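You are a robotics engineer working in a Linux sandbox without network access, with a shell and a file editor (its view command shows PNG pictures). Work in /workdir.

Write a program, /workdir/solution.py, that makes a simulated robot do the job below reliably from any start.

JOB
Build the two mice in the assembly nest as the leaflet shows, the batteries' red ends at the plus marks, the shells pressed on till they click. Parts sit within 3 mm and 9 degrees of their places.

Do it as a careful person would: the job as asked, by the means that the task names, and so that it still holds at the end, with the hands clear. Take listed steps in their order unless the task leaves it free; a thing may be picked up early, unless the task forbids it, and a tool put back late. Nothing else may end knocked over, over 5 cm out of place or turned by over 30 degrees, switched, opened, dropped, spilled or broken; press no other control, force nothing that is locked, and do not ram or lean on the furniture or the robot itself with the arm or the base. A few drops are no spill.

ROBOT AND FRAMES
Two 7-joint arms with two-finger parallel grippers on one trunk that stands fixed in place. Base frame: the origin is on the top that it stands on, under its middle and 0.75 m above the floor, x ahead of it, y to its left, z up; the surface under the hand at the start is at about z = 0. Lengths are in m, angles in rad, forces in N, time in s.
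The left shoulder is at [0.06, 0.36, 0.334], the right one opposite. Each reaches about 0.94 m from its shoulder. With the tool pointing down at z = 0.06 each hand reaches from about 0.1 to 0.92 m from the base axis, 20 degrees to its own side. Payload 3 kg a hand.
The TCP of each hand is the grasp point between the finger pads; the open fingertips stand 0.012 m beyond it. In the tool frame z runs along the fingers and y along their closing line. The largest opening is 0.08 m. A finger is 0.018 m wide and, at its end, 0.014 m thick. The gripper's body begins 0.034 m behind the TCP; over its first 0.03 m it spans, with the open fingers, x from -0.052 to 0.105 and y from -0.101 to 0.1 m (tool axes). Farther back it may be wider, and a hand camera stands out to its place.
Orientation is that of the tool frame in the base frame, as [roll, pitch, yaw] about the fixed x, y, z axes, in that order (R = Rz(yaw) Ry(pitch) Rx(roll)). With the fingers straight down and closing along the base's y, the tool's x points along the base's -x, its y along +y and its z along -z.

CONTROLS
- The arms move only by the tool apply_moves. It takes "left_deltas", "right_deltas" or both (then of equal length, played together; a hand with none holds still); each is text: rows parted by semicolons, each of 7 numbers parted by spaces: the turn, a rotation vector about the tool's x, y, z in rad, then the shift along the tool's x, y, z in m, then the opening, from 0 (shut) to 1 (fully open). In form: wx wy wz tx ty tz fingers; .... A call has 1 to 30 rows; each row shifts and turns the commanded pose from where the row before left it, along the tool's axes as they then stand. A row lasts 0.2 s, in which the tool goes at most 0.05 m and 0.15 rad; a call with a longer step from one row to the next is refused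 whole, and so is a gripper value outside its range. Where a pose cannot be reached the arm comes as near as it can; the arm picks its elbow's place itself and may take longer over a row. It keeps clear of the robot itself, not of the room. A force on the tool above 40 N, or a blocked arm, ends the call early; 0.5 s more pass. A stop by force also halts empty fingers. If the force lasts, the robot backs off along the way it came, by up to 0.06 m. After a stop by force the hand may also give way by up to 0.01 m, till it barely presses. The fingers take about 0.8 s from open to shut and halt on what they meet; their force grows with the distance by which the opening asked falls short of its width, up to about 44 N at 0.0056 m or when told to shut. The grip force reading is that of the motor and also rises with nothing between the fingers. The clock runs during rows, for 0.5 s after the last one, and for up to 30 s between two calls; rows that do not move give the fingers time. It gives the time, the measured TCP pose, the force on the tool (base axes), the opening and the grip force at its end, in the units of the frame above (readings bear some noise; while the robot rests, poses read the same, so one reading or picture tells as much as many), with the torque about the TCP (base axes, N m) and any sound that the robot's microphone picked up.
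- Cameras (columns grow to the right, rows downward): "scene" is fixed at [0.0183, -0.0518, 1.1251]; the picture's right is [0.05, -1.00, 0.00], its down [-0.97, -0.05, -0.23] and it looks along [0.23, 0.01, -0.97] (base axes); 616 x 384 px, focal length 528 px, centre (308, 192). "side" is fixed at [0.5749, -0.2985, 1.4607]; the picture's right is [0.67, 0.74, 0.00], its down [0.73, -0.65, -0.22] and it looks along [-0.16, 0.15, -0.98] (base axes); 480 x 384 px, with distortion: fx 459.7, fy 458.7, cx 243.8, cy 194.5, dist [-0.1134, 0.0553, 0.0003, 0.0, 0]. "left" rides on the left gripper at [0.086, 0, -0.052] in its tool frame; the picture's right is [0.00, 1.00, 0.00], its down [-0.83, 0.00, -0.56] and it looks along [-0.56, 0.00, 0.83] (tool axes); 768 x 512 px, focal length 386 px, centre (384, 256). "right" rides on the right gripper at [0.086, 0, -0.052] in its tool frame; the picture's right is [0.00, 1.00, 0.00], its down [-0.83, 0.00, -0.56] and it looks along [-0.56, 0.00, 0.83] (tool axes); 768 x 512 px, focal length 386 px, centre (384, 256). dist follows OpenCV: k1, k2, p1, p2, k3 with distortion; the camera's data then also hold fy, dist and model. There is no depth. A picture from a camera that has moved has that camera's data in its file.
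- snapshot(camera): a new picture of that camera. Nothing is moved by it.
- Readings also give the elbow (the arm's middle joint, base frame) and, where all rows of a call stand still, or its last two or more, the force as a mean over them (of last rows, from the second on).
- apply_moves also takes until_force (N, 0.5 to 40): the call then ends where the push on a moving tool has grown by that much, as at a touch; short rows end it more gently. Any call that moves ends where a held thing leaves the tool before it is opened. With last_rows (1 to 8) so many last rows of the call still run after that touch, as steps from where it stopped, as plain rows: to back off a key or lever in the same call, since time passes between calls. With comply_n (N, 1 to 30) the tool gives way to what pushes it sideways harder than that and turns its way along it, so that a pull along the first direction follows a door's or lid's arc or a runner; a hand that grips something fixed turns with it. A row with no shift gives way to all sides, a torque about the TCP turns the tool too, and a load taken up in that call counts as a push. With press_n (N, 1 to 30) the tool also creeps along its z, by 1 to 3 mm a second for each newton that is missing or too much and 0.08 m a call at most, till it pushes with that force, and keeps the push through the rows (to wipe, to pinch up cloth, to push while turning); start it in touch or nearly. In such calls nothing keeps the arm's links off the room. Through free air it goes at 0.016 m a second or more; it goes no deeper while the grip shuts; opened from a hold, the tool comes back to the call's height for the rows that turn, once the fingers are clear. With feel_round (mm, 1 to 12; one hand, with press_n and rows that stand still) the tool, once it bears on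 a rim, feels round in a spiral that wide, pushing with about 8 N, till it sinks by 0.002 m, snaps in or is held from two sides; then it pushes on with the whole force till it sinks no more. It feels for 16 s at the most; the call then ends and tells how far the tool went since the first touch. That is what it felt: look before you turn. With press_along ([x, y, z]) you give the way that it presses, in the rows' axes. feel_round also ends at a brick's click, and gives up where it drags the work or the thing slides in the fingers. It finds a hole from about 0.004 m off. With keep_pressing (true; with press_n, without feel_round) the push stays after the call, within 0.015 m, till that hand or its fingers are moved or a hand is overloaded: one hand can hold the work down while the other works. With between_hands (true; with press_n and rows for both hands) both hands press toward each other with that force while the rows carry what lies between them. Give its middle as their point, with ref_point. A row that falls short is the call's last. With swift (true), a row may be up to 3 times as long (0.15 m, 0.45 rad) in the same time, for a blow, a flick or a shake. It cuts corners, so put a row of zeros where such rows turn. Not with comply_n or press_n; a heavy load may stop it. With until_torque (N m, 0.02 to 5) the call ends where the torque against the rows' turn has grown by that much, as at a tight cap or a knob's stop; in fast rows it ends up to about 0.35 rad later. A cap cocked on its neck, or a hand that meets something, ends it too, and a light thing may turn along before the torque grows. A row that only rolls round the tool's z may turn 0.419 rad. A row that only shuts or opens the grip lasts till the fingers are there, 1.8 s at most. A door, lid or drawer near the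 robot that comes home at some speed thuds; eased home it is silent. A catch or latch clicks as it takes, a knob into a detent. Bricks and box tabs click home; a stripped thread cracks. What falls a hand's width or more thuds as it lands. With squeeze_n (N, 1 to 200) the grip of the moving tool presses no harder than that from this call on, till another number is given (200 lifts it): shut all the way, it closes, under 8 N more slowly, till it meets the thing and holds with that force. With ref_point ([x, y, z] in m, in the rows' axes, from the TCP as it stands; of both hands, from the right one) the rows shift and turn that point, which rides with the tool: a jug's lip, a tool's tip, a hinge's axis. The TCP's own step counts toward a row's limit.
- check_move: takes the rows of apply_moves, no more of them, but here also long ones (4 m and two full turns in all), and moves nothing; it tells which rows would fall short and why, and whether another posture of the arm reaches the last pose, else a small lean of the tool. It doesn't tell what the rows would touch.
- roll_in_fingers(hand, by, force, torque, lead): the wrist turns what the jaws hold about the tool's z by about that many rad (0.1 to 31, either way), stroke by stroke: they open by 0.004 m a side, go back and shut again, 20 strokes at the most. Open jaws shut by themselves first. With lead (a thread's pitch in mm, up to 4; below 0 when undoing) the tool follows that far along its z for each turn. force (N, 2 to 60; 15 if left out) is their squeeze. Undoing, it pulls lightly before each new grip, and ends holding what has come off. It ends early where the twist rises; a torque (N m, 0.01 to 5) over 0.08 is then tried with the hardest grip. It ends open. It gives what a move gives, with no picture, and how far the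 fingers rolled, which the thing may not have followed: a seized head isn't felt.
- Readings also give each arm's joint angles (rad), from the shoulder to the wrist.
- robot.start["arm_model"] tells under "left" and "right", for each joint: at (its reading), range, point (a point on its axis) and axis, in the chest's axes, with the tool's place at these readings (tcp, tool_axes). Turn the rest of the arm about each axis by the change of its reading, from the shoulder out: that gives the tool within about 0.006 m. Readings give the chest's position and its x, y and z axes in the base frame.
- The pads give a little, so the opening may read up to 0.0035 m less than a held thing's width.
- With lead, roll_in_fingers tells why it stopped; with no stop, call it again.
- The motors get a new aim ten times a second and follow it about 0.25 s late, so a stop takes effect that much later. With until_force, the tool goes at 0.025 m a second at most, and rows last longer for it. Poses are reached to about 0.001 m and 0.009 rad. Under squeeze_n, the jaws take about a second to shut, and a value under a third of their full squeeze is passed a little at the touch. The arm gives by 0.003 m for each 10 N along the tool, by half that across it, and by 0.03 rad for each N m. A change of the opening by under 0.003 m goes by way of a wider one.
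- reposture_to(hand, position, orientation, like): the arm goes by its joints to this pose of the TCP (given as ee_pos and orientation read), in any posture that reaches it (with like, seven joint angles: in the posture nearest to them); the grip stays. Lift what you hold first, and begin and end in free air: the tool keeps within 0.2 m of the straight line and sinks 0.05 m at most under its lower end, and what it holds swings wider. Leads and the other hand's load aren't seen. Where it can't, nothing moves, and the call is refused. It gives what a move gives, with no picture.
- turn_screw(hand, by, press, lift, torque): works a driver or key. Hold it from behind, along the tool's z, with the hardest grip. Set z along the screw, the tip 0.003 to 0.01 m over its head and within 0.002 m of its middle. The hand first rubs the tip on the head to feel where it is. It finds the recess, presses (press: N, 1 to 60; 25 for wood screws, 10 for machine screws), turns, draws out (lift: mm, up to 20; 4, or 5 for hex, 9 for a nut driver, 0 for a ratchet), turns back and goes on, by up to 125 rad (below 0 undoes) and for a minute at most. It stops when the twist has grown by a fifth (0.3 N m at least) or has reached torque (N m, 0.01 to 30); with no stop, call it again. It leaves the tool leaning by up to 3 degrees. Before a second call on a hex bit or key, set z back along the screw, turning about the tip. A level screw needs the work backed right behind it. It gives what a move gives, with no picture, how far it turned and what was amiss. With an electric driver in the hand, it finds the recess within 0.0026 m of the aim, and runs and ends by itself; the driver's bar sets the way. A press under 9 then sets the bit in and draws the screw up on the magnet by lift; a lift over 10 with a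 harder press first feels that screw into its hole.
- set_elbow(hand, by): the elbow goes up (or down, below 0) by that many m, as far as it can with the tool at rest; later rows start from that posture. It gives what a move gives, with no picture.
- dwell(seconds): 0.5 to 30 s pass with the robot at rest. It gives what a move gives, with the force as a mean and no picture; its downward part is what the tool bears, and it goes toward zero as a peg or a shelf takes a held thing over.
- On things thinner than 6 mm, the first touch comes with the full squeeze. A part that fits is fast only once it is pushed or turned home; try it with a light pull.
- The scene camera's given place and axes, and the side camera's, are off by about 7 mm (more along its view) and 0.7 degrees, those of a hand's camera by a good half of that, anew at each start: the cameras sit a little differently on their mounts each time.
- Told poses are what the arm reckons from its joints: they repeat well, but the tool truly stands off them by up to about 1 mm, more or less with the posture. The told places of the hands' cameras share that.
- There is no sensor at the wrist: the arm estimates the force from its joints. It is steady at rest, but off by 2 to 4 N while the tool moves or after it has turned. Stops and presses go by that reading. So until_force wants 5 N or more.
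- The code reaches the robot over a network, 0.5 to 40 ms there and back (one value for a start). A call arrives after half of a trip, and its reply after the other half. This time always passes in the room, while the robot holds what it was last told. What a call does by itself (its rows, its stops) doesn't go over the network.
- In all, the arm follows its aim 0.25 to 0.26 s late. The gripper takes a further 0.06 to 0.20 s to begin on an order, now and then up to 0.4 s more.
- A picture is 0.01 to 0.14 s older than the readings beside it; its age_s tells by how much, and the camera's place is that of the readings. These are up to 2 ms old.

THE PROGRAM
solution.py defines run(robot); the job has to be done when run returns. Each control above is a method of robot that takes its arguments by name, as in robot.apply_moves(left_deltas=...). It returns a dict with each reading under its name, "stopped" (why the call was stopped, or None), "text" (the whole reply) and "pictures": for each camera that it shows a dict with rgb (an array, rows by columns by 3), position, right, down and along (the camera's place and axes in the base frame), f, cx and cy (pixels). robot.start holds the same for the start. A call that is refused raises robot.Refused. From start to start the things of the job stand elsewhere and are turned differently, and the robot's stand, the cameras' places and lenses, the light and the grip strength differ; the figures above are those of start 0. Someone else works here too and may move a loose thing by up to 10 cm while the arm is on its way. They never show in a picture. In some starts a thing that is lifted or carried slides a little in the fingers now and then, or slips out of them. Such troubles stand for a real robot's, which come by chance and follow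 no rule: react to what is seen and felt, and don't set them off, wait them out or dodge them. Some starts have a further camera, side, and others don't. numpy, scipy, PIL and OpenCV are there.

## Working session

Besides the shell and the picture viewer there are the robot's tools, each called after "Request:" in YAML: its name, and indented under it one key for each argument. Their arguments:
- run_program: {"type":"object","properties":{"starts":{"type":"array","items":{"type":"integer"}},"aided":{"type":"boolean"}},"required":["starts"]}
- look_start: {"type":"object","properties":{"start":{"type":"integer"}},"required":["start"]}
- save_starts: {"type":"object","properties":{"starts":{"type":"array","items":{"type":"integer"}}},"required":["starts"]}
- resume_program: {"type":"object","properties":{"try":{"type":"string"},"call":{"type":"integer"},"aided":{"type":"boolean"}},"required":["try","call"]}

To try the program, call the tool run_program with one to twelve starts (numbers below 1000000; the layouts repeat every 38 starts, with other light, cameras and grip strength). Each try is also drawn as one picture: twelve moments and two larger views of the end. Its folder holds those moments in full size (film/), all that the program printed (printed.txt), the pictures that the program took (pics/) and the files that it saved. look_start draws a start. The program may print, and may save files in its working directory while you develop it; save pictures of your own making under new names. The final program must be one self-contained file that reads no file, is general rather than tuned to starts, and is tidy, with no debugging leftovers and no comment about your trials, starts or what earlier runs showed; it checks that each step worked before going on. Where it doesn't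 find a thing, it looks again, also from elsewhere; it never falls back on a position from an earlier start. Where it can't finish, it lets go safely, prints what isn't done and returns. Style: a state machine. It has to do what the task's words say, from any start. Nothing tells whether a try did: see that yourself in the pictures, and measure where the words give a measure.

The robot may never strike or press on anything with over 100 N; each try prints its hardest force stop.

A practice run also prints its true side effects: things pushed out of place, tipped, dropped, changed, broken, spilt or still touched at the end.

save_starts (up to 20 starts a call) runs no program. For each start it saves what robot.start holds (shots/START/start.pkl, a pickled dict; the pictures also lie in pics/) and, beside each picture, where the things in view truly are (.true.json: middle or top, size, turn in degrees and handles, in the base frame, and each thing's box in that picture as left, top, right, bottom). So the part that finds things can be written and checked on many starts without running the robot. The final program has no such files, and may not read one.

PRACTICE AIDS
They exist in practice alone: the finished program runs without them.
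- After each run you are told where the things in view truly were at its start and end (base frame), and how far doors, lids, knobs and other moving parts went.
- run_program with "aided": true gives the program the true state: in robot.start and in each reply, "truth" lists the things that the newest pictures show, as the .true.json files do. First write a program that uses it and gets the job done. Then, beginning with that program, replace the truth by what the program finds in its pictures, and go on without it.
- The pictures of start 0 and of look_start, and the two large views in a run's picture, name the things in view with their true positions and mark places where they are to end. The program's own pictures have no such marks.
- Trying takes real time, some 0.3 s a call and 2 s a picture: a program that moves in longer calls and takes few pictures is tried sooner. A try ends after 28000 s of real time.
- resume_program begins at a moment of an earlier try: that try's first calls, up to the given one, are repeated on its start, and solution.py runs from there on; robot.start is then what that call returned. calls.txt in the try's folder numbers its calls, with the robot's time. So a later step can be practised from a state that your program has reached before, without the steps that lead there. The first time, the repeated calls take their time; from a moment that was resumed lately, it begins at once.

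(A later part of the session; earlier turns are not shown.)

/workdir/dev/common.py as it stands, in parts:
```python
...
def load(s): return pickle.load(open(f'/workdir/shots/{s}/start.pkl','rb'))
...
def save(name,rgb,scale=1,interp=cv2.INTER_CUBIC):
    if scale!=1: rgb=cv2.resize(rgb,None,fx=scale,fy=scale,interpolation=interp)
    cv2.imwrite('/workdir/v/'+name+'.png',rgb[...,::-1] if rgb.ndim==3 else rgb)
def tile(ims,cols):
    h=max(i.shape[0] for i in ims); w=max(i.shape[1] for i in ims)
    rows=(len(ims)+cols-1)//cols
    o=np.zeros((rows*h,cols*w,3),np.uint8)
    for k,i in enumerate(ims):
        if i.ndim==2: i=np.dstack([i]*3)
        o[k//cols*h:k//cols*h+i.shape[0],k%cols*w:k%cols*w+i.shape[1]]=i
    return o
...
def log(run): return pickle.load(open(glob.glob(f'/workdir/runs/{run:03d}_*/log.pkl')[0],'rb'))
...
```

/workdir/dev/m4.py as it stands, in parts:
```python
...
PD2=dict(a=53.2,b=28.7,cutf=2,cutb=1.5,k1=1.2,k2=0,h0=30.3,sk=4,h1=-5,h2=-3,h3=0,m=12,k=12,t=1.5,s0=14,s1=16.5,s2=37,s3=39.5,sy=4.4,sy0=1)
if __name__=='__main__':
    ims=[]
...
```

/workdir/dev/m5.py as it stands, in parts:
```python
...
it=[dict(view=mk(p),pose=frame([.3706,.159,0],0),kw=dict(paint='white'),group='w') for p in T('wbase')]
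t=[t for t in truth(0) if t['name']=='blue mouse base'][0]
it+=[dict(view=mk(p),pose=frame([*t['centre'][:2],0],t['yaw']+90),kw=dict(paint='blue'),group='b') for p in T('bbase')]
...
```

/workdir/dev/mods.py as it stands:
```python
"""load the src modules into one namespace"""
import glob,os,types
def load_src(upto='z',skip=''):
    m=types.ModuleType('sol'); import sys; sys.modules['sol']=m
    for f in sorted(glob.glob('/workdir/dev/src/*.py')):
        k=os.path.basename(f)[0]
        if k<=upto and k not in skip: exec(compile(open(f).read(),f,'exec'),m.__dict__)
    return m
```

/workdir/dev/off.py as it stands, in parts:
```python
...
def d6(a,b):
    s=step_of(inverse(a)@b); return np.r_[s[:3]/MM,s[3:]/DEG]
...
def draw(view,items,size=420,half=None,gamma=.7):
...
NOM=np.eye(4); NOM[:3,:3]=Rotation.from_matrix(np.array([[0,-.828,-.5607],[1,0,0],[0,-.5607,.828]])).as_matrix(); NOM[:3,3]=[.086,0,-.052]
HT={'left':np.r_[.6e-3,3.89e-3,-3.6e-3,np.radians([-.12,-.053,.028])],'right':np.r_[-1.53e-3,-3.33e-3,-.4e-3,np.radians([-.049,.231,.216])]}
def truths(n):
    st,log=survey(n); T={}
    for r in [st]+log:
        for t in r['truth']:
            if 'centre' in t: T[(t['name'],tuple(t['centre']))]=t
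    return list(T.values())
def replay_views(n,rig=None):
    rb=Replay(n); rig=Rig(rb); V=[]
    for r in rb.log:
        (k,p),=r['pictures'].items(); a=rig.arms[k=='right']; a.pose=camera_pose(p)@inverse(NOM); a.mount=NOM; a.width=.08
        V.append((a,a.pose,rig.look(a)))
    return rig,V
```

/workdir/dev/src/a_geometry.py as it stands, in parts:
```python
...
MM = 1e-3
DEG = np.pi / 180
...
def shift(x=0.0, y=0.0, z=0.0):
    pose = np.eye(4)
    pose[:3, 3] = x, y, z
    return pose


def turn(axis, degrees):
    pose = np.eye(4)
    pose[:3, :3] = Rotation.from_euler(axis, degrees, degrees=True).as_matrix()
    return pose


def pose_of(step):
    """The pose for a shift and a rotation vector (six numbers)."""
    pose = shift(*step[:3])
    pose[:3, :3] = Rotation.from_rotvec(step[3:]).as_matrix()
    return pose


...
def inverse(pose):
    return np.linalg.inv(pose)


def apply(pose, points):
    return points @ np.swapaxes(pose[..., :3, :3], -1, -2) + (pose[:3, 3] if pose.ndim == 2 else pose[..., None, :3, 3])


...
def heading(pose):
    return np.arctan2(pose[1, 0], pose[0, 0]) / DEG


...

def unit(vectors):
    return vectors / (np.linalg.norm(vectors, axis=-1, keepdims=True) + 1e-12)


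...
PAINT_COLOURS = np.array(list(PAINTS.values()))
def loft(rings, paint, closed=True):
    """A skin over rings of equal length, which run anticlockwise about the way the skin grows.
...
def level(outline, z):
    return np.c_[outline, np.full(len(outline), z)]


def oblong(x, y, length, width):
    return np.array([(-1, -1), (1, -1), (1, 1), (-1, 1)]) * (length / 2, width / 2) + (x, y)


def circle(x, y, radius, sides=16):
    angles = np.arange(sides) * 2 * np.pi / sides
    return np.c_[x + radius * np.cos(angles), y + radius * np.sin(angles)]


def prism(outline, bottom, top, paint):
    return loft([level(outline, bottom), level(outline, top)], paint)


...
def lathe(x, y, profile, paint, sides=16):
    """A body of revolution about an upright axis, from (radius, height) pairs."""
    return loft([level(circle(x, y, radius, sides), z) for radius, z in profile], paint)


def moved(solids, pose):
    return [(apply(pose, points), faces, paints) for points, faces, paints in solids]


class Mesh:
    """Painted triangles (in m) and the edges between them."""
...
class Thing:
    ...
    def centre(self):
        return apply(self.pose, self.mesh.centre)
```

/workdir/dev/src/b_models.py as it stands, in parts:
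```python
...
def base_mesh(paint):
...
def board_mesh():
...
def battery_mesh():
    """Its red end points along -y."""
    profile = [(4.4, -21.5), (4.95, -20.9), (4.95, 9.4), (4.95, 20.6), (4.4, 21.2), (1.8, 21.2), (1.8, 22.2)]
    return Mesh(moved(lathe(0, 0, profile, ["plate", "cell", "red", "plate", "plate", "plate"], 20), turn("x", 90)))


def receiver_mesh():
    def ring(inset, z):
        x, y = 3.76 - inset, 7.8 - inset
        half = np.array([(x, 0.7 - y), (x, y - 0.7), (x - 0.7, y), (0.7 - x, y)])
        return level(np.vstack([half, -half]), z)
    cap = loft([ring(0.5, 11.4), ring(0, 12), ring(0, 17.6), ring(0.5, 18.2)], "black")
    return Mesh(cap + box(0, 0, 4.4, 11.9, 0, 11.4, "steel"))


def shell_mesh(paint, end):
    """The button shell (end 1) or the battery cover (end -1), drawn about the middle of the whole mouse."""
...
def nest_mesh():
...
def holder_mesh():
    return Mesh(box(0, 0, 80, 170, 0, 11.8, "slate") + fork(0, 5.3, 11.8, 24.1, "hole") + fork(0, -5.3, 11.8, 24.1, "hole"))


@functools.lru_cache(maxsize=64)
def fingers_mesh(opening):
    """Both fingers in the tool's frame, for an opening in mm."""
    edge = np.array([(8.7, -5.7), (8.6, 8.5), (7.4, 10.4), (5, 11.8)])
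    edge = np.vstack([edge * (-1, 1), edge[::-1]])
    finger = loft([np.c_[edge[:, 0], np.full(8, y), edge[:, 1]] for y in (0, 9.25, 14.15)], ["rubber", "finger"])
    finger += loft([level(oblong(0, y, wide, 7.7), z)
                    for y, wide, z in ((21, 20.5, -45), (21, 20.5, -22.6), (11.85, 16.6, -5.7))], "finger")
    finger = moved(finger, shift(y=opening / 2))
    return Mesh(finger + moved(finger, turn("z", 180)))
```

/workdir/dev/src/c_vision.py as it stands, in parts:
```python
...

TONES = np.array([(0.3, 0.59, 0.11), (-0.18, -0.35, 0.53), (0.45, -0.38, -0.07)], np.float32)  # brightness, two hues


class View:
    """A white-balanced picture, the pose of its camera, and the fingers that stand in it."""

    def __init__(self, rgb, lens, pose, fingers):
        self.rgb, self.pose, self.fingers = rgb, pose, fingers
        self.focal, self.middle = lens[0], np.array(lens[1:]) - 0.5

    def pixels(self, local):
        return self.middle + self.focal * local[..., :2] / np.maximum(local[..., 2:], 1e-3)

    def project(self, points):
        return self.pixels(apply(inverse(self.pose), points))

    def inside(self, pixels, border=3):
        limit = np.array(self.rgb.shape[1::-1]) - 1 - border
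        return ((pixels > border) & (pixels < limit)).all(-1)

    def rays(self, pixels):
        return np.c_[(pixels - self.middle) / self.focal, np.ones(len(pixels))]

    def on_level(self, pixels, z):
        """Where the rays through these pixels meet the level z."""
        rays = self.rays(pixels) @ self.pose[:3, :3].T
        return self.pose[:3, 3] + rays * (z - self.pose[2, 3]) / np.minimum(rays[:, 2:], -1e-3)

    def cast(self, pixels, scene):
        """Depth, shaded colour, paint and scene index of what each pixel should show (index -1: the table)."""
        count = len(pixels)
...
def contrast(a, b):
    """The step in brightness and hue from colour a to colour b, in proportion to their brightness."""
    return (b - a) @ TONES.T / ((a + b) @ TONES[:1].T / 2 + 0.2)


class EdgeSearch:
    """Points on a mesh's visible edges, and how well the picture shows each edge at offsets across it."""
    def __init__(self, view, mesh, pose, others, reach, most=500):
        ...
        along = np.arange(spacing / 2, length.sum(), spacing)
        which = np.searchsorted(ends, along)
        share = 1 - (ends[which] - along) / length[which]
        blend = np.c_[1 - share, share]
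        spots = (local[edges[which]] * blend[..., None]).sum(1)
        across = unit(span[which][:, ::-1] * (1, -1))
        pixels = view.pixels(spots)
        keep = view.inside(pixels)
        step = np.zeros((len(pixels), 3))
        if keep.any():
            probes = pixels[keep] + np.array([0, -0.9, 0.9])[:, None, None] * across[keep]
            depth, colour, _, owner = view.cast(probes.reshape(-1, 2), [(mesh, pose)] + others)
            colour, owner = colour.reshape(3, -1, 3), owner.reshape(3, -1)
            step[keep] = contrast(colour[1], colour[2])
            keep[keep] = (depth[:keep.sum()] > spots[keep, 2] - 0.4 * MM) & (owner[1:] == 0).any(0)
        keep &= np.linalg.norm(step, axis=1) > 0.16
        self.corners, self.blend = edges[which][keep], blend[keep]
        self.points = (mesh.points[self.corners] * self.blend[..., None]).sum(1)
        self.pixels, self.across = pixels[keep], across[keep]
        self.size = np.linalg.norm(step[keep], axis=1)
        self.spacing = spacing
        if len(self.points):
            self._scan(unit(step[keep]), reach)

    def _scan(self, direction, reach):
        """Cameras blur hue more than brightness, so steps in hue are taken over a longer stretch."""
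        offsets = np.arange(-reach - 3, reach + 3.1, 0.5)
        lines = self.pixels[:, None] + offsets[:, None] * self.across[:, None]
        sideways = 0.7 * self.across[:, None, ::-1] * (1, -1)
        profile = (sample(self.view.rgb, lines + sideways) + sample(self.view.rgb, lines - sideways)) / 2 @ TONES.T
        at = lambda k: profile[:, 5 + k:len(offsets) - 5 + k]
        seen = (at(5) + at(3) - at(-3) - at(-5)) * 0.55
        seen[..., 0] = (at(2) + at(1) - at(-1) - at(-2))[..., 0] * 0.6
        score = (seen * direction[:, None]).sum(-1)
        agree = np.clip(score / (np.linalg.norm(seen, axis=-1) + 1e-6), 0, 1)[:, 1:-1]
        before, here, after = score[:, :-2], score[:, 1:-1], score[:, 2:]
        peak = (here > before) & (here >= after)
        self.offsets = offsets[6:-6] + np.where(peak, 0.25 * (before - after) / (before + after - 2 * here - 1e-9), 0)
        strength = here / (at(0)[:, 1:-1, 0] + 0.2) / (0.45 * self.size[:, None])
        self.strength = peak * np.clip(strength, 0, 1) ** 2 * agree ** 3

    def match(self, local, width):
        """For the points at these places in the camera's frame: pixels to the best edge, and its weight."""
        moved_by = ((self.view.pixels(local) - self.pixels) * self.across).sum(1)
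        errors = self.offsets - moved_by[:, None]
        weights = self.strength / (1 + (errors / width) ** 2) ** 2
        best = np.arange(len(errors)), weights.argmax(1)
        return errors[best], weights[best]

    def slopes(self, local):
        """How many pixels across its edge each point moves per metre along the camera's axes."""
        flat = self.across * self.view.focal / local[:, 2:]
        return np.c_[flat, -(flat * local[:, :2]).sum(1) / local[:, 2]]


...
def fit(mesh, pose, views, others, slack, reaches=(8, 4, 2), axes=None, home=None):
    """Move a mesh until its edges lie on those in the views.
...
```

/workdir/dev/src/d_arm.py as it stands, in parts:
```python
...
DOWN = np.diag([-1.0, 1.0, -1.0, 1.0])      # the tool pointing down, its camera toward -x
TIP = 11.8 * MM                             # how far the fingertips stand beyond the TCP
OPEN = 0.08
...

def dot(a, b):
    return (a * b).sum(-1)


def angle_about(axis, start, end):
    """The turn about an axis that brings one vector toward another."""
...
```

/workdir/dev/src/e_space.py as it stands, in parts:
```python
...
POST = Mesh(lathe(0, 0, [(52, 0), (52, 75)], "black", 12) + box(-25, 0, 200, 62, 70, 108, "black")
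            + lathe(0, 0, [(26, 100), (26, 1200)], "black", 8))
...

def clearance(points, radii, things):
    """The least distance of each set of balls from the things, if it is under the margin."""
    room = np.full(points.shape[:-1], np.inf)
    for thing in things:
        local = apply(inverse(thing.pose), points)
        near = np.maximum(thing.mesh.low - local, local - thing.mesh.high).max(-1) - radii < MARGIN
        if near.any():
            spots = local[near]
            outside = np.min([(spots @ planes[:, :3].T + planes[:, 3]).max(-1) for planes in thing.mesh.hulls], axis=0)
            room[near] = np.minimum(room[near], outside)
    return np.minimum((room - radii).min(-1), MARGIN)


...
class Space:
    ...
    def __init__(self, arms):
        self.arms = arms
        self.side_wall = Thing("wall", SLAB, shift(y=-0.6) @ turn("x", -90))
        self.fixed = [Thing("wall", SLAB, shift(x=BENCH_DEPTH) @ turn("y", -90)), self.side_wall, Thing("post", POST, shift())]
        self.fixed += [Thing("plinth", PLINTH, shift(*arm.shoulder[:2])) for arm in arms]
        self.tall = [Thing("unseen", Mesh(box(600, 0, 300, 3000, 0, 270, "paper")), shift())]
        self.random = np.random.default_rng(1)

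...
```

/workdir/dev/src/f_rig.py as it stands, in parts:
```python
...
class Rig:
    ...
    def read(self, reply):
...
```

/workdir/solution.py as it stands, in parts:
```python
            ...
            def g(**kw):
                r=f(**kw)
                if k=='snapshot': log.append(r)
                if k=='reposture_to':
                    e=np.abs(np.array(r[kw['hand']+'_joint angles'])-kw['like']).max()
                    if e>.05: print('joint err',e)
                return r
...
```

```bash
cd /workdir/dev; cat > t_cal2.py <<'E'
from off import *
rig,V=replay_views(0)
sets={}
for a,p,v in V: sets.setdefault((a.name,'survey',80.),[]).append(v.rgb)
for run in('008','011','013'):
    for tag,rgb,C,T,w,W in pickle.load(open(f'/workdir/runs/{run}_start0/views.pkl','rb')):
        name='left' if (inverse(T)@C)[2,3]<-.053 else 'right'
        d=d6(NOM,inverse(T)@C); name='left' if d[1]>0 else 'right'
        if w>.079: sets.setdefault((name,run,80.),[]).append(rgb.astype('f4'))
ims=[]
for (name,tag,w),L in sets.items():
    vs=[View(r,(385.6,384,256),NOM@pose_of(HT[name]),[]) for r in L]
    for sl in ([4e-3]*3+[.4*DEG]*3,[4e-3]*3+[.01*DEG]*3):
        f=fit(fingers_mesh(w),np.eye(4),vs,[],sl,(6,3,2,2)); c=np.array([0,0,0.]); print(name,tag,len(L),d6(np.eye(4),f.pose),'%.2f'%f.score)
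    if tag=='survey':
        im=draw(vs[1],[(fingers_mesh(80),np.eye(4),[])],size=2600); ims+= [im[950:1650,500:1100],im[950:1650,1500:2100]]
save('a',tile(ims,4),.7)
E
python t_cal2.py
```

```text
left survey 3 [ 0.31 -0.12  0.32 -0.05 -0.25 -0.08] 0.74
left survey 3 [ 0.37 -0.07  0.33  0.   -0.   -0.  ] 0.72
right survey 3 [ 0.29 -0.08  0.15 -0.14 -0.22 -0.06] 0.62
right survey 3 [ 0.3  -0.08  0.15 -0.   -0.    0.  ] 0.61
right 008 6 [ 0.26 -0.09  0.16 -0.11 -0.21 -0.02] 0.56
right 008 6 [ 0.27 -0.11  0.19 -0.01 -0.    0.  ] 0.56
left 008 4 [ 0.25 -0.09  0.36 -0.01 -0.26 -0.02] 0.71
left 008 4 [ 0.32 -0.07  0.34  0.   -0.   -0.  ] 0.70
right 011 4 [ 0.12 -0.1   0.24 -0.11 -0.22 -0.01] 0.60
right 011 4 [ 0.14 -0.14  0.27 -0.01 -0.    0.  ] 0.58
left 013 3 [ 0.3  -0.09  0.32  0.03 -0.25  0.03] 0.55
left 013 3 [ 0.37 -0.08  0.28  0.   -0.   -0.  ] 0.55
```

View /workdir/v/a.png

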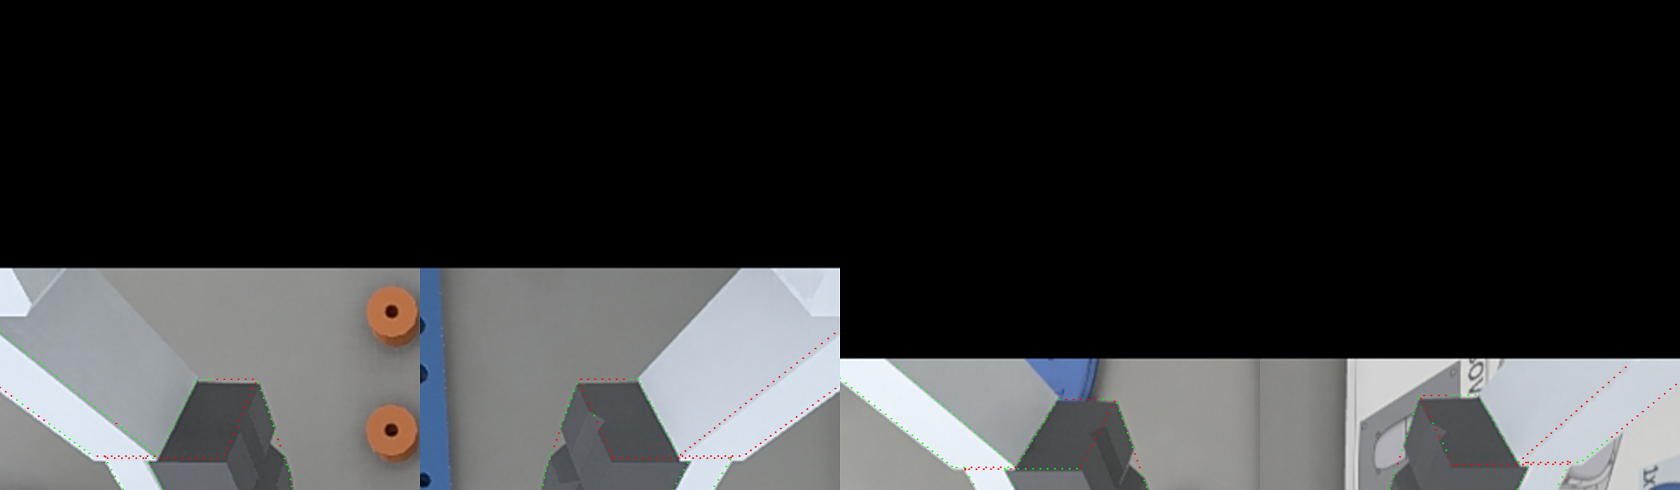

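```bash
cd /workdir/dev; cat > t_fing.py <<'E'
from off import *
rig,V=replay_views(0)
views=[]
for a,p,v in V: views.append((View(v.rgb,(385.6,384,256),p@NOM@pose_of(HT[a.name]),[]),p))
for run in('008','011','013'):
    for tag,rgb,C,T,w,W in pickle.load(open(f'/workdir/runs/{run}_start0/views.pkl','rb')):
        if w>.079: views.append((View(rgb.astype('f4'),(385.6,384,256),C,[]),T))
views=views[:16]
P=dict(x0=8.7,z0=-5.7,x1=8.6,z1=8.5,x2=7.4,z2=10.4,x3=5,z3=11.8,y1=9.25,y2=14.15,ya=21,wa=20.5,za=-22.6,yb=11.85,wb=16.6,t=7.7,tb=7.7,y0=0.)
def mk(p):
    edge=np.array([(p['x0'],p['z0']),(p['x1'],p['z1']),(p['x2'],p['z2']),(p['x3'],p['z3'])]); edge=np.vstack([edge*(-1,1),edge[::-1]])
    f=loft([np.c_[edge[:,0],np.full(8,y),edge[:,1]] for y in (p['y0'],p['y1'],p['y2'])],["rubber","finger"])
    f+=loft([level(oblong(0,y,w,t),z) for y,w,t,z in((p['ya'],p['wa'],p['t'],-45),(p['ya'],p['wa'],p['t'],p['za']),(p['yb'],p['wb'],p['tb'],p['z0']))],"finger")
    f=moved(f,shift(y=40)); return Mesh(f+moved(f,turn('z',180)))
keys=list(P); P0=dict(P)
for it,reach in enumerate((5,4,3,2,2,2)):
    m=mk(P); D=[(mk({**P,k:P[k]+.01}).points-m.points)/.01 for k in keys]; A=np.eye(len(keys))*4.; b=-4.*np.array([P[k]-P0[k] for k in keys])
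    for v,T in views:
        e=EdgeSearch(v,m,T,[],reach); rel=inverse(v.pose)@T; loc=apply(rel,e.points); err,w=e.match(loc,reach*.6); sl=e.slopes(loc)@rel[:3,:3]
        J=np.array([((d[e.corners]*e.blend[...,None]).sum(1)*sl).sum(1) for d in D]).T; w=w*.1; A+=J.T@(J*w[:,None]); b+=J.T@(w*err)
    for k,d in zip(keys,np.linalg.solve(A,b)): P[k]+=d
print({k:round(v,2) for k,v in P.items()})
m=mk(P)
for name,sel in(('L',views[:3]),('R',views[3:6]),('8',views[6:8]),('8',views[11:13])):
    T0=sel[0][1]; vs=[View(v.rgb,(385.6,384,256),T0@inverse(T)@v.pose,[]) for v,T in sel]
    f=fit(m,T0,vs,[],[4e-3]*3+[.4*DEG]*3,(6,3,2,2)); print(name,d6(T0,f.pose),'%.2f'%f.score)
ims=[draw(v,[(m,T,[])],size=2200)[780:1420] for v,T in(views[1],views[4])]
save('a',tile(ims,1),.75)
E
python t_fing.py
```

```text
{'x0': np.float64(8.66), 'z0': np.float64(-5.35), 'x1': np.float64(8.55), 'z1': np.float64(8.52), 'x2': np.float64(7.77), 'z2': np.float64(10.59), 'x3': np.float64(5.02), 'z3': np.float64(12.02), 'y1': np.float64(9.44), 'y2': np.float64(14.36), 'ya': np.float64(21.05), 'wa': np.float64(21.09), 'za': np.float64(-22.36), 'yb': np.float64(11.98), 'wb': np.float64(17.17), 't': np.float64(7.84), 'tb': np.float64(7.43), 'y0': np.float64(-0.1)}
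L [ 0.04 -0.09  0.08 -0.05  0.03 -0.06] 0.73
R [ 0.04  0.   -0.13 -0.    0.09  0.15] 0.70
8 [ 0.04 -0.03 -0.12 -0.04  0.06  0.09] 0.66
8 [ 0.02 -0.1   0.   -0.05  0.01 -0.02] 0.68
```

```bash
cd /workdir/dev; python - <<'E'
p='src/b_models.py'; s=open(p).read()
s=s.replace("edge = np.array([(8.7, -5.7), (8.6, 8.5), (7.4, 10.4), (5, 11.8)])","edge = np.array([(8.65, -5.35), (8.55, 8.5), (7.75, 10.6), (5, 12)])")
s=s.replace("for y in (0, 9.25, 14.15)]","for y in (-0.1, 9.45, 14.35)]")
s=s.replace("((21, 20.5, -45), (21, 20.5, -22.6), (11.85, 16.6, -5.7))","((21.05, 21.1, -45), (21.05, 21.1, -22.35), (12, 17.2, -5.35))")
s=s.replace('''@functools.lru_cache(maxsize=64)
def fingers_mesh''','''def leaflet_mesh():
    """A card that leans away from the robot, on a prop."""
    return Mesh(loft([level(oblong(0, 0, 193, 420), 0), level(oblong(38, 0, 1, 420), 265)], "paper"))


def plinth_mesh():
    def outline(side, rear):
        return np.vstack([np.roll(circle(0, 0, 72), 2, axis=0)[:5], [(5, side), (-rear, 0.7 * side), (-rear, -0.7 * side), (5, -side)]])
    return Mesh(prism(outline(98, 155), 0, 18, "white") + prism(outline(74, 135), 0, 100, "white")
                + lathe(0, 0, [(70, 100), (60, 150), (60, 330)], "white", 12))


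def post_mesh():
    return Mesh(lathe(0, 0, [(56, 0), (56, 75)], "black", 12) + box(-25, 0, 200, 62, 70, 108, "black")
                + lathe(0, 0, [(26, 100), (26, 400)], "black", 8) + lathe(0, 0, [(26, 400), (26, 1200)], "black", 8))


@functools.lru_cache(maxsize=64)
def fingers_mesh''')
open(p,'w').write(s)
p='src/e_space.py'; s=open(p).read()
a=s.index('POST = '); b=s.index('\n\ndef clearance')
s=s[:a]+s[b:]
s=s.replace('Thing("post", POST, shift())','Thing("post", post_mesh(), shift())').replace('PLINTH','plinth_mesh()')
open(p,'w').write(s)
p='src/d_arm.py'; s=open(p).read(); s=s.replace("TIP = 11.8 * MM    ","TIP = 12 * MM      "); open(p,'w').write(s)
E
cat > t_a.py <<'E'
from off import *
rig,V=replay_views(0)
ims=[]
for k in(0,1,2,3):
    a,T,v=V[k]; v.pose=T@NOM@pose_of(HT[a.name]); im=(255*np.clip(v.rgb/2.3,0,1)**.7).astype('u1').copy()
    for t in rig.space.fixed[2:]+[Thing('l',leaflet_mesh(),shift(.613,-.057)@turn('z',-2))]:
        loc=apply(inverse(v.pose)@t.pose,t.mesh.points); px=v.pixels(loc)
        for e in t.mesh.edges[t.mesh.crease]:
            if loc[e,2].min()>.03: cv2.line(im,tuple(px[e[0]].astype(int)),tuple(px[e[1]].astype(int)),(255,0,0),1)
    ims.append(im)
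save('a',tile(ims,2))
E
python t_a.py
```

```text
(no output)
```

View /workdir/v/a.png

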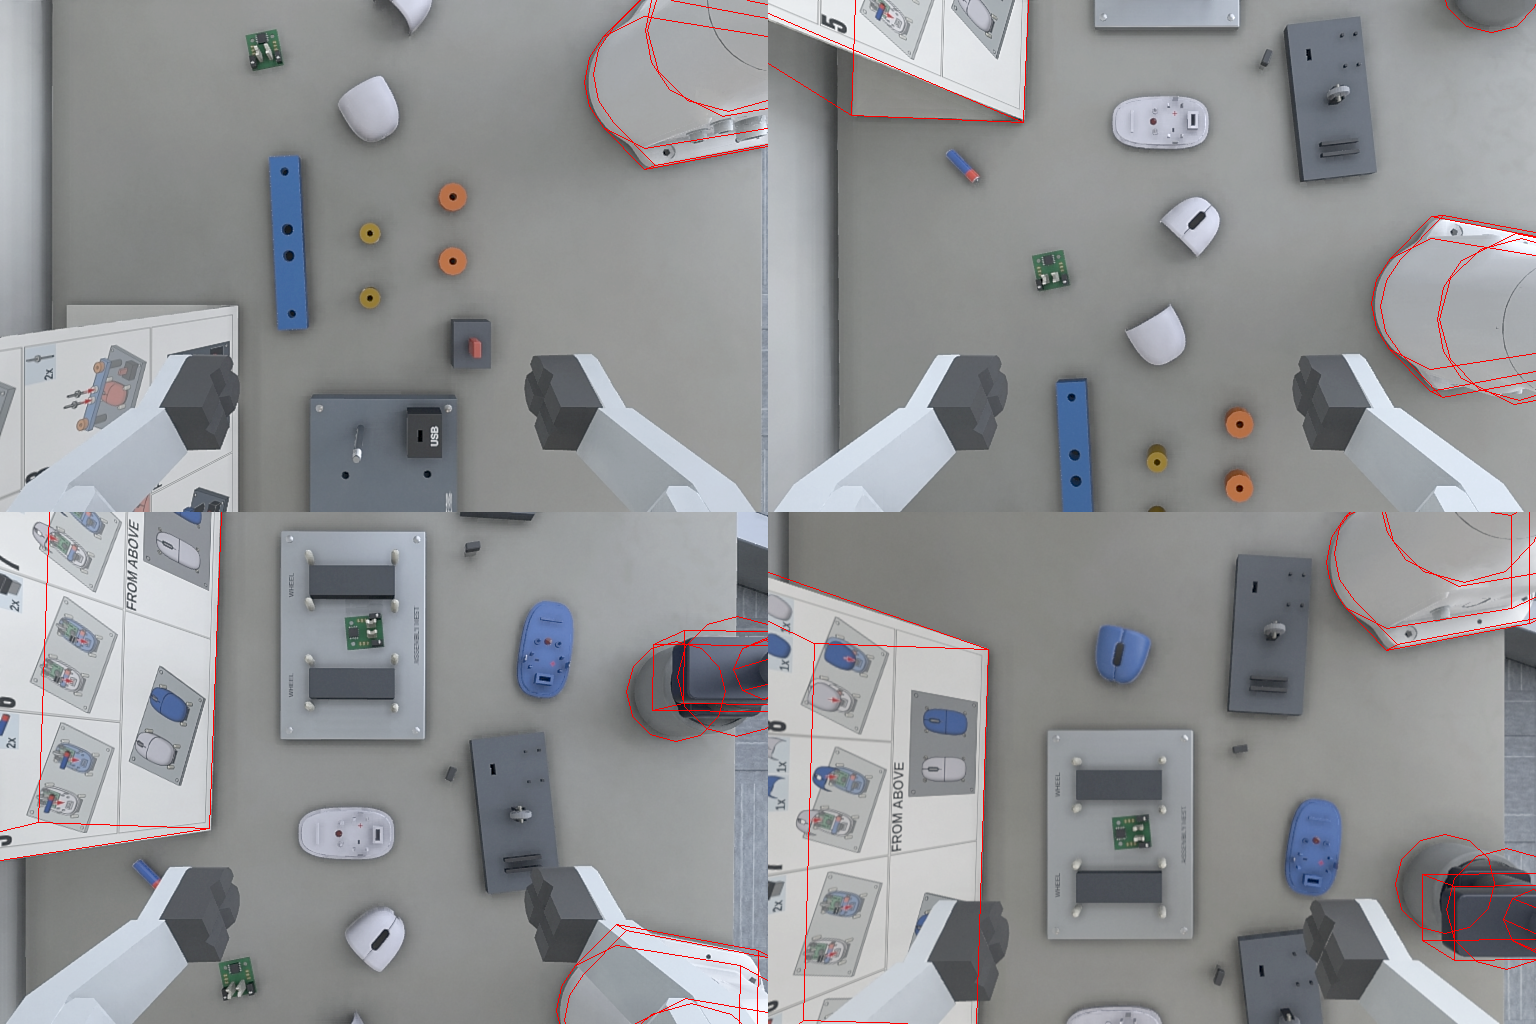

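```bash
cd /workdir/dev; python - <<'E'
p='src/b_models.py'; s=open(p).read()
s=s.replace('''    return Mesh(loft([level(oblong(0, 0, 193, 420), 0), level(oblong(38, 0, 1, 420), 265)], "paper"))
''','''    top = level(oblong(38, 0, 1, 420), 265)
    return Mesh(loft([level(oblong(-96, 0, 1, 420), 0), top], "paper")
                + loft([level(oblong(1, 0, 191, 420), 0), top + (1.5, 0, 0)], "table"))
''')
open(p,'w').write(s)
p='src/c_vision.py'; s=open(p).read()
s=s.replace('''        step = np.zeros((len(pixels), 3))
''','''        step, doubt = np.zeros((len(pixels), 3)), np.zeros(len(pixels))
''')
s=s.replace('''            depth, colour, _, owner = view.cast(probes.reshape(-1, 2), [(mesh, pose)] + others)
            colour, owner = colour.reshape(3, -1, 3), owner.reshape(3, -1)
            step[keep] = contrast(colour[1], colour[2])
            keep[keep] = (depth[:keep.sum()] > spots[keep, 2] - 0.4 * MM) & (owner[1:] == 0).any(0)
        keep &= np.linalg.norm(step, axis=1) > 0.16
''','''            depth, colour, paint, owner = (values.reshape(3, -1, *values.shape[1:])
                                           for values in view.cast(probes.reshape(-1, 2), [(mesh, pose)] + others))
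            step[keep] = contrast(colour[1], colour[2])
            doubt[keep] = np.where(paint[1] == paint[2], 0.8, 0.4)
            rim = (owner[1] != owner[2]) | (np.abs(np.minimum(depth[1], 9) - np.minimum(depth[2], 9)) > 3 * MM)
            keep[keep] = ((depth[0] > spots[keep, 2] - 0.4 * MM) & (owner[1:] == 0).any(0) & (paint[1:] > 0).any(0)
                          & (rim | (np.linalg.norm(step[keep], axis=1) > FAINT)))
        faint = np.linalg.norm(step, axis=1) < FAINT
        step[faint], doubt[faint] = (FAINT, 0, 0), 1
''')
s=s.replace("self._scan(unit(step[keep]), reach)","self._scan(unit(step[keep]), doubt[keep], reach)")
s=s.replace('''    def _scan(self, direction, reach):
        """Cameras blur hue more than brightness, so steps in hue are taken over a longer stretch."""
''','''    def _scan(self, direction, doubt, reach):
        """Steps in hue, which cameras blur, are taken over a longer stretch; a reversed step counts by its doubt."""
''')
s=s.replace('''        agree = np.clip(score / (np.linalg.norm(seen, axis=-1) + 1e-6), 0, 1)[:, 1:-1]
''','''        agree = (np.abs(score) / (np.linalg.norm(seen, axis=-1) + 1e-6))[:, 1:-1]
        trust = np.where(score > 0, 1, doubt[:, None] ** 2)[:, 1:-1]
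        score = np.abs(score)
''')
s=s.replace("self.strength = peak * np.clip","self.strength = peak * trust * np.clip")
s=s.replace('''# brightness, two hues
''','''# brightness, two hues
FAINT = 0.16    # the least step in tone that makes an edge


def tone(rgb):
    """Brightness and hue, each in units of its usual scatter."""
    tones = rgb @ TONES.T
    return np.concatenate([np.log(tones[..., :1] + 0.1) / 0.27, tones[..., 1:] / (tones[..., :1] + 0.2) / 0.13], axis=-1)
''')
s=s.replace('''        self.focal, self.middle = lens[0], np.array(lens[1:]) - 0.5
''','''        self.focal, self.middle = lens[0], np.array(lens[1:]) - 0.5
        self._evidence = {}

    def evidence(self, paint):
        """For each pixel, the chance that it shows this paint rather than the table or something else."""
        if paint not in self._evidence:
            tones = tone(self.rgb)
            like, plain = ((1 + dot(*[tones - tone(PAINT_COLOURS[k]).astype(np.float32)] * 2) / 4) ** -3 for k in (paint, 0))
            self._evidence[paint] = like / (like + plain + 0.06)
        return self._evidence[paint]

    def covered(self, scene):
        """The pixels that these meshes cover, and the picture's border."""
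        mask = np.pad(np.zeros(np.array(self.rgb.shape[:2]) - 2, np.uint8), 1, constant_values=1)
        for mesh, pose in scene:
            for points in mesh.solids:
                local = apply(inverse(self.pose) @ pose, points)
                if local[:, 2].max() > 0.02:
                    local[:, 2] = np.maximum(local[:, 2], 0.02)
                    cv2.fillConvexPoly(mask, cv2.convexHull(self.pixels(local).round().astype(np.int32)), 1)
        return cv2.dilate(mask, np.ones((3, 3))) > 0
''')
open(p,'w').write(s)
p='src/d_arm.py'; s=open(p).read()
d='''def dot(a, b):
    return (a * b).sum(-1)


'''
s=s.replace(d,''); open(p,'w').write(s)
p='src/a_geometry.py'; s=open(p).read(); s=s.replace("def unit(",d+"def unit("); open(p,'w').write(s)
E
cat > src/g_find.py <<'E'
# ---------------------------------------------------------------- finding things

@functools.cache
def pattern(mesh, roll):
    """Spots that a mesh shows from above, paint by paint, and a ring round it: (paint, weight, spots) for each."""
    rest = resting(mesh, roll)
    points = apply(rest, mesh.points)
    low, high = points.min(0), points.max(0)
    step = np.sqrt(np.prod((high - low)[:2])) / 30
    rim = min(2 * MM + 0.25 * high[2], 0.015)
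    grid = np.stack(np.meshgrid(*(np.arange(a - rim - 3 * step, b + rim + 3 * step, step) for a, b in zip(low, high[:2]))), -1)
    above = View(None, (1e4, 0.5, 0.5), shift(z=10) @ turn("x", 180), [])
    pixels = above.project(level(grid.reshape(-1, 2), 0))
    depth, _, paint, owner = above.cast(pixels, [(mesh, rest)])
    inside = (owner == 0) & (paint > 0)
    away = ndimage.distance_transform_edt(~inside.reshape(grid.shape[:2])).ravel() * step
    spots = apply(above.pose, above.rays(pixels) * np.where(inside, depth, 10 - min(high[2] / 2, 0.01))[:, None])
    paints, counts = np.unique(paint[inside], return_counts=True)
    shares = np.sqrt(counts) / np.sqrt(counts).sum()
    groups = [(paints[k], shares[k], inside & (paint == paints[k])) for k in np.argsort(-counts)]
    groups.append((groups[0][0], -0.6, (away > rim) & (away < rim + 2 * step)))
    random = np.random.default_rng(0)
    return [(paint, weight, apply(inverse(rest), random.permutation(spots[chosen])[:int(50 * abs(weight)) + 2]))
            for paint, weight, chosen in groups]


def resting(mesh, roll):
    """The pose of a mesh that is rolled about its y and rests on the level z = 0, its middle over the origin."""
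    rolled = turn("y", roll) @ shift(*-mesh.centre)
    return shift(z=-apply(rolled, mesh.points)[:, 2].min()) @ rolled


class Search:
    """A search for things in a few views, in which the things already known are blanked out."""

    def __init__(self, views, blanked, others=()):
        self.views = [(view, view.covered(view.fingers + scene_of(blanked))) for view in views]
        self.others = list(blanked) + list(others)

    def _glance(self, paint, spots):
        """The mean evidence for a paint over each set of spots; steep and near views count most."""
        total = weight = 0
        for view, covered in self.views:
            local = apply(inverse(view.pose), spots)
            column, row = np.moveaxis(np.clip(view.pixels(local) + 0.5, 0, np.array(covered.shape[::-1]) - 1).astype(int), -1, 0)
            worth = ~covered[row, column] * (0.3 / np.linalg.norm(local[..., :1, :], axis=-1)) ** 6
            total, weight = total + worth * view.evidence(paint)[row, column], weight + worth
        seen = (weight > 0).sum(-1)
        return ((total / (weight + 1e-12)).sum(-1) + 0.1 * (spots.shape[-2] - seen)) / (0.7 * seen + 0.3 * spots.shape[-2])

    def likeness(self, mesh, roll, poses):
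        return sum(weight * self._glance(paint, apply(poses, spots)) for paint, weight, spots in pattern(mesh, roll))

    def seeds(self, kind, roll, area):
        """Poses within an area (two corners) at which the colours suggest the kind of thing, best first."""
        mesh, rest = kind.mesh, resting(kind.mesh, roll)
        size = np.ptp(apply(rest, mesh.points), axis=0)[:2].min()
        step = np.clip(size / 6, 2.5 * MM, 0.012)
        places = level(np.stack(np.meshgrid(*(np.arange(a, b, step) for a, b in zip(*area))), -1).reshape(-1, 2), 0)
        paint, _, spots = pattern(mesh, roll)[0]
        spots = apply(rest, spots)
        core = spots[np.argsort(np.linalg.norm(spots[:, :2], axis=1))[:6]]
        chance = self._glance(paint, places[:, None] + core)
        order = np.argsort(-chance)[:2500]
        places = places[order[chance[order] > 0.25]]
        poses = np.repeat([turn("z", yaw) @ rest for yaw in kind.yaws], len(places), axis=0)
        poses[:, :3, 3] += np.tile(places, (len(kind.yaws), 1))
        scores = self.likeness(mesh, roll, poses) if len(poses) else np.zeros(0)
        found = []
        while len(found) < 6 and len(poses) and scores.max() > 0.15:
            found.append((scores.max(), poses[scores.argmax()]))
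            centres, best = apply(poses, mesh.centre[None])[:, 0], found[-1][1]
            alike = (np.linalg.norm(centres - apply(best, mesh.centre), axis=1) < 0.6 * size) & (poses[:, :3, 1] @ best[:3, 1] > 0.75)
            scores[alike] = 0
        return [pose for score, pose in found if score > found[0][0] - 0.15]

    def find(self, kind, area):
        """The best match for a kind of thing in an area, and its score."""
        results = [(0.0, None)]
        for roll in kind.rolls:
            for pose in self.seeds(kind, roll, area):
                others = nearby(self.others, apply(pose, kind.mesh.centre), kind.mesh.radius)
                views = self._clearest(kind.mesh, roll, pose)
                pose = shift(z=support(others, apply(pose, kind.mesh.centre)) if kind.perches else 0) @ pose
                slack = (6 * MM, 6 * MM, 0.5 * MM, 0.3 * DEG, 0.3 * DEG, 10 * DEG)
                match = fit(kind.mesh, pose, views, scene_of(others), slack, (8, 4, 2))
                results.append((match.score + self.likeness(kind.mesh, roll, match.pose), match.pose))
        return max(results, key=lambda result: result[0])

    def _clearest(self, mesh, roll, pose):
        """The nearest view that shows all of a thing, or else all that show some of it."""
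        spots = apply(pose, np.vstack([spots for _, _, spots in pattern(mesh, roll)]))
        partial = []
        for view, covered in sorted(self.views, key=lambda pair: np.linalg.norm(pair[0].pose[:3, 3] - spots.mean(0))):
            pixels = view.project(spots)
            column, row = pixels[view.inside(pixels)].astype(int).T
            share = (~covered[row, column]).sum() / len(spots)
            if share > 0.85:
                return [view]
            partial += [view] * int(share > 0.1)
        return partial[:3]


def scene_of(things):
    return [(thing.mesh, thing.pose) for thing in things]


def nearby(things, point, distance):
    return [thing for thing in things if np.linalg.norm(thing.centre - point) < thing.mesh.radius + distance + 0.03]


def support(things, point):
    """The height of the nest or holder under a point."""
    above = View(None, (1e4, 0.5, 0.5), shift(*point[:2], 1) @ turn("x", 180), [])
    depth = above.cast(np.array([(0.0, 0.0), (40, 40), (-40, -40)]), scene_of(thing for thing in things if thing.kind in ("nest", "holder")))[0]
    return max(1 - np.median(depth), 0)
E
cat > t_find.py <<'E'
from off import *
from types import SimpleNamespace as NS
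FULL,HALF=range(0,360,15),range(0,180,15)
def K(name,mesh,yaws,rolls=(0,),perches=False): return NS(name=name,mesh=mesh,yaws=yaws,rolls=rolls,perches=perches)
KINDS=[K('leaflet',leaflet_mesh(),range(-9,10,3)),K('nest',nest_mesh(),range(-20,21,5)),K('holder',holder_mesh(),range(-90,90,8)),K('board',board_mesh(),FULL,perches=True),
 K('white base',base_mesh('white'),FULL),K('blue base',base_mesh('blue'),FULL),K('white shell',shell_mesh('white',1),FULL),K('blue shell',shell_mesh('blue',1),FULL),K('white cover',shell_mesh('white',-1),FULL),K('blue cover',shell_mesh('blue',-1),FULL),
 K('battery',battery_mesh(),FULL,perches=True),K('receiver',receiver_mesh(),range(0,360,30),(0,90))]
TN={'leaflet':'leaflet','holder':'parts holder','board':'circuit board','white base':'white mouse base','blue base':'blue mouse base','white shell':'white button shell','blue shell':'blue button shell','white cover':'white battery cover','blue cover':'blue battery cover','battery':'red-tipped battery','receiver':'small receiver'}
def calibrate(views,mount):
    vs=[View(v.rgb,(v.focal,*(v.middle+.5)),DOWN@mount,[]) for v in views]; m=fingers_mesh(80); sl=[4e-3]*3+[.4*DEG]*3
    fs=[fit(m,DOWN@mount@shift(*d)@inverse(mount),vs[:2],[],sl,(12,6,3),home=DOWN) for d in itertools.product((-.003,.003),(-.003,.003),(-.004,.004))]
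    f=fit(m,max(fs,key=lambda f:f.score).pose,vs,[],sl,(3,2),home=DOWN)
    return inverse(f.pose)@DOWN@mount,f.score,[round(g.score,1) for g in fs]
def prep(n):
    rig,V=replay_views(n)
    for a in rig.arms:
        a.mount,sc,al=calibrate([v for b,T,v in V if b is a],NOM)
        if sc<.55: print('CAL',n,a.name,sc,al)
    for a,T,v in V: v.pose=T@a.mount
    return rig,[v for a,T,v in V]
if __name__=='__main__':
  for n in map(int,sys.argv[1:]):
    t0=time.time(); rig,views=prep(n); known=[]; TR=truths(n); out=[]; t1=time.time()
    for k in KINDS:
        cnt=1 if k.name=='nest' or ' ' in k.name else 2
        for i in range(cnt):
            sup=[t for t in known if t.kind in('nest','holder')] if k.perches else []
            s=Search(views,rig.space.fixed[2:]+[t for t in known if t not in sup],sup)
            area=((.5,-.5),(.64,1.1)) if k.name=='leaflet' else ((-.02,-.85),(.68,.68))
            sc,p=s.find(k,area)
            if p is None: out.append(k.name+' NONE'); continue
            t=Thing(k.name,k.mesh,p); known.append(t); c=t.centre
            cand=[u for u in TR if u['name']==TN.get(k.name)]; e=''
            if cand:
                u=min(cand,key=lambda u:np.hypot(*(c[:2]-u['centre'][:2]))); d=np.hypot(*(c[:2]-u['centre'][:2]))/MM; dy=(heading(p)-90-u['yaw']+180)%360-180
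                if k.name in('holder','receiver'): dy=(dy+90)%180-90
                if d>4 or abs(dy)>8: e=' !%.0fmm %.0fdeg(%.2f,%.2f)t%d'%(d,dy,c[0],c[1],u['tilt'])
            else: e='(%.2f,%.2f,%.0f)'%(c[0],c[1],heading(p))
            out.append('%s %.2f%s'%(''.join(w[:3] for w in k.name.split()),sc,e))
    print(n,'%.0fs'%(time.time()-t0),'; '.join(out),flush=True)
E
python t_find.py 0 1 2
```

```text
0 186s lea 0.96 !13mm -5deg(0.61,-0.07)t0; lea 0.75 !846mm -13deg(0.61,0.79)t0; nes 0.57(0.36,0.05,-0); hol 1.26; hol 1.06; boa 1.40; boa 1.34; whibas 1.17; blubas 1.41; whishe 1.56; blushe 1.32; whicov 1.53; blucov 1.27; bat 1.29; bat 1.14; rec 1.64; rec 1.55
1 167s lea 1.11; lea 0.46 !5mm -0deg(0.62,0.09)t0; nes 1.31(0.36,0.09,-0); hol 1.18; hol 0.80 !525mm -1deg(0.32,-0.73)t0; boa 0.71 !160mm 26deg(0.34,0.15)t14; boa 0.71 !76mm 26deg(0.34,0.04)t14; whibas 1.44; blubas 1.18; whishe 1.52; blushe 1.13 !419mm 55deg(0.14,-0.21)t0; whicov 1.64; blucov 0.79 !900mm -52deg(0.46,0.63)t0; bat 1.29; bat 1.22; rec 1.71; rec 1.36 !967mm -49deg(0.26,-0.80)t0
2 152s lea 0.90 !11mm -6deg(0.61,-0.07)t0; lea 0.41 !857mm 9deg(0.60,0.80)t0; nes 1.25(0.37,-0.06,-0); hol 0.84 !12mm -1deg(0.18,-0.24)t0; hol 0.71 !7mm -3deg(0.27,0.21)t0; boa 1.24; boa 0.72 !251mm 19deg(0.39,-0.00)t0; whibas 1.30; blubas 1.45; whishe 1.45; blushe 1.25; whicov 1.51; blucov 1.22 !1mm -9deg(0.45,-0.46)t0; bat 1.23; bat 1.11; rec 1.59; rec 1.42
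```

```bash
cd /workdir/dev; ps aux --sort=-%cpu | head -3 | cut -c1-150; python -m cProfile -s tottime t_find.py 0 | head -22 | cut -c1-150
```

```text
USER       PID %CPU %MEM    VSZ   RSS TTY      STAT START   TIME COMMAND
root      2368  0.4  0.0      0     0 ?        I    05:29   0:05 [kdamond.0]
0 157s lea 0.96 !13mm -5deg(0.61,-0.07)t0; lea 0.75 !846mm -13deg(0.61,0.79)t0; nes 0.57(0.36,0.05,-0); hol 1.26; hol 1.06; boa 1.40; boa 1.34; whibas
         2396514 function calls (2380363 primitive calls) in 158.655 seconds

   Ordered by: internal time

   ncalls  tottime  percall  cumtime  percall filename:lineno(function)
    24532   81.709    0.003   81.822    0.003 a_geometry.py:44(apply)
    15444   25.869    0.002   25.869    0.002 c_vision.py:40(pixels)
      387   21.213    0.055  134.277    0.347 g_find.py:40(_glance)
     2860    6.442    0.002    6.442    0.002 _methods.py:98(_clip)
    54924    4.026    0.000    4.026    0.000 {method 'reduce' of 'numpy.ufunc' objects}
    45058    2.868    0.000    2.868    0.000 {method 'astype' of 'numpy.ndarray' objects}
      252    1.871    0.007    1.872    0.007 c_vision.py:7(tone)
      547    1.610    0.003    3.257    0.006 c_vision.py:58(cast)
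     7887    1.493    0.000    2.483    0.000 _linalg.py:2623(norm)
      252    1.118    0.004    3.182    0.013 c_vision.py:25(<genexpr>)
      519    0.961    0.002    1.850    0.004 c_vision.py:150(_scan)
      119    0.575    0.005    9.886    0.083 c_vision.py:190(fit)
     3179    0.474    0.000    0.474    0.000 {method 'nonzero' of 'numpy.ndarray' objects}
    12157    0.448    0.000    0.574    0.000 _index_tricks_impl.py:344(__getitem__)
      519    0.436    0.001    5.988    0.012 c_vision.py:111(__init__)
       19    0.422    0.022  145.537    7.660 g_find.py:54(seeds)
```

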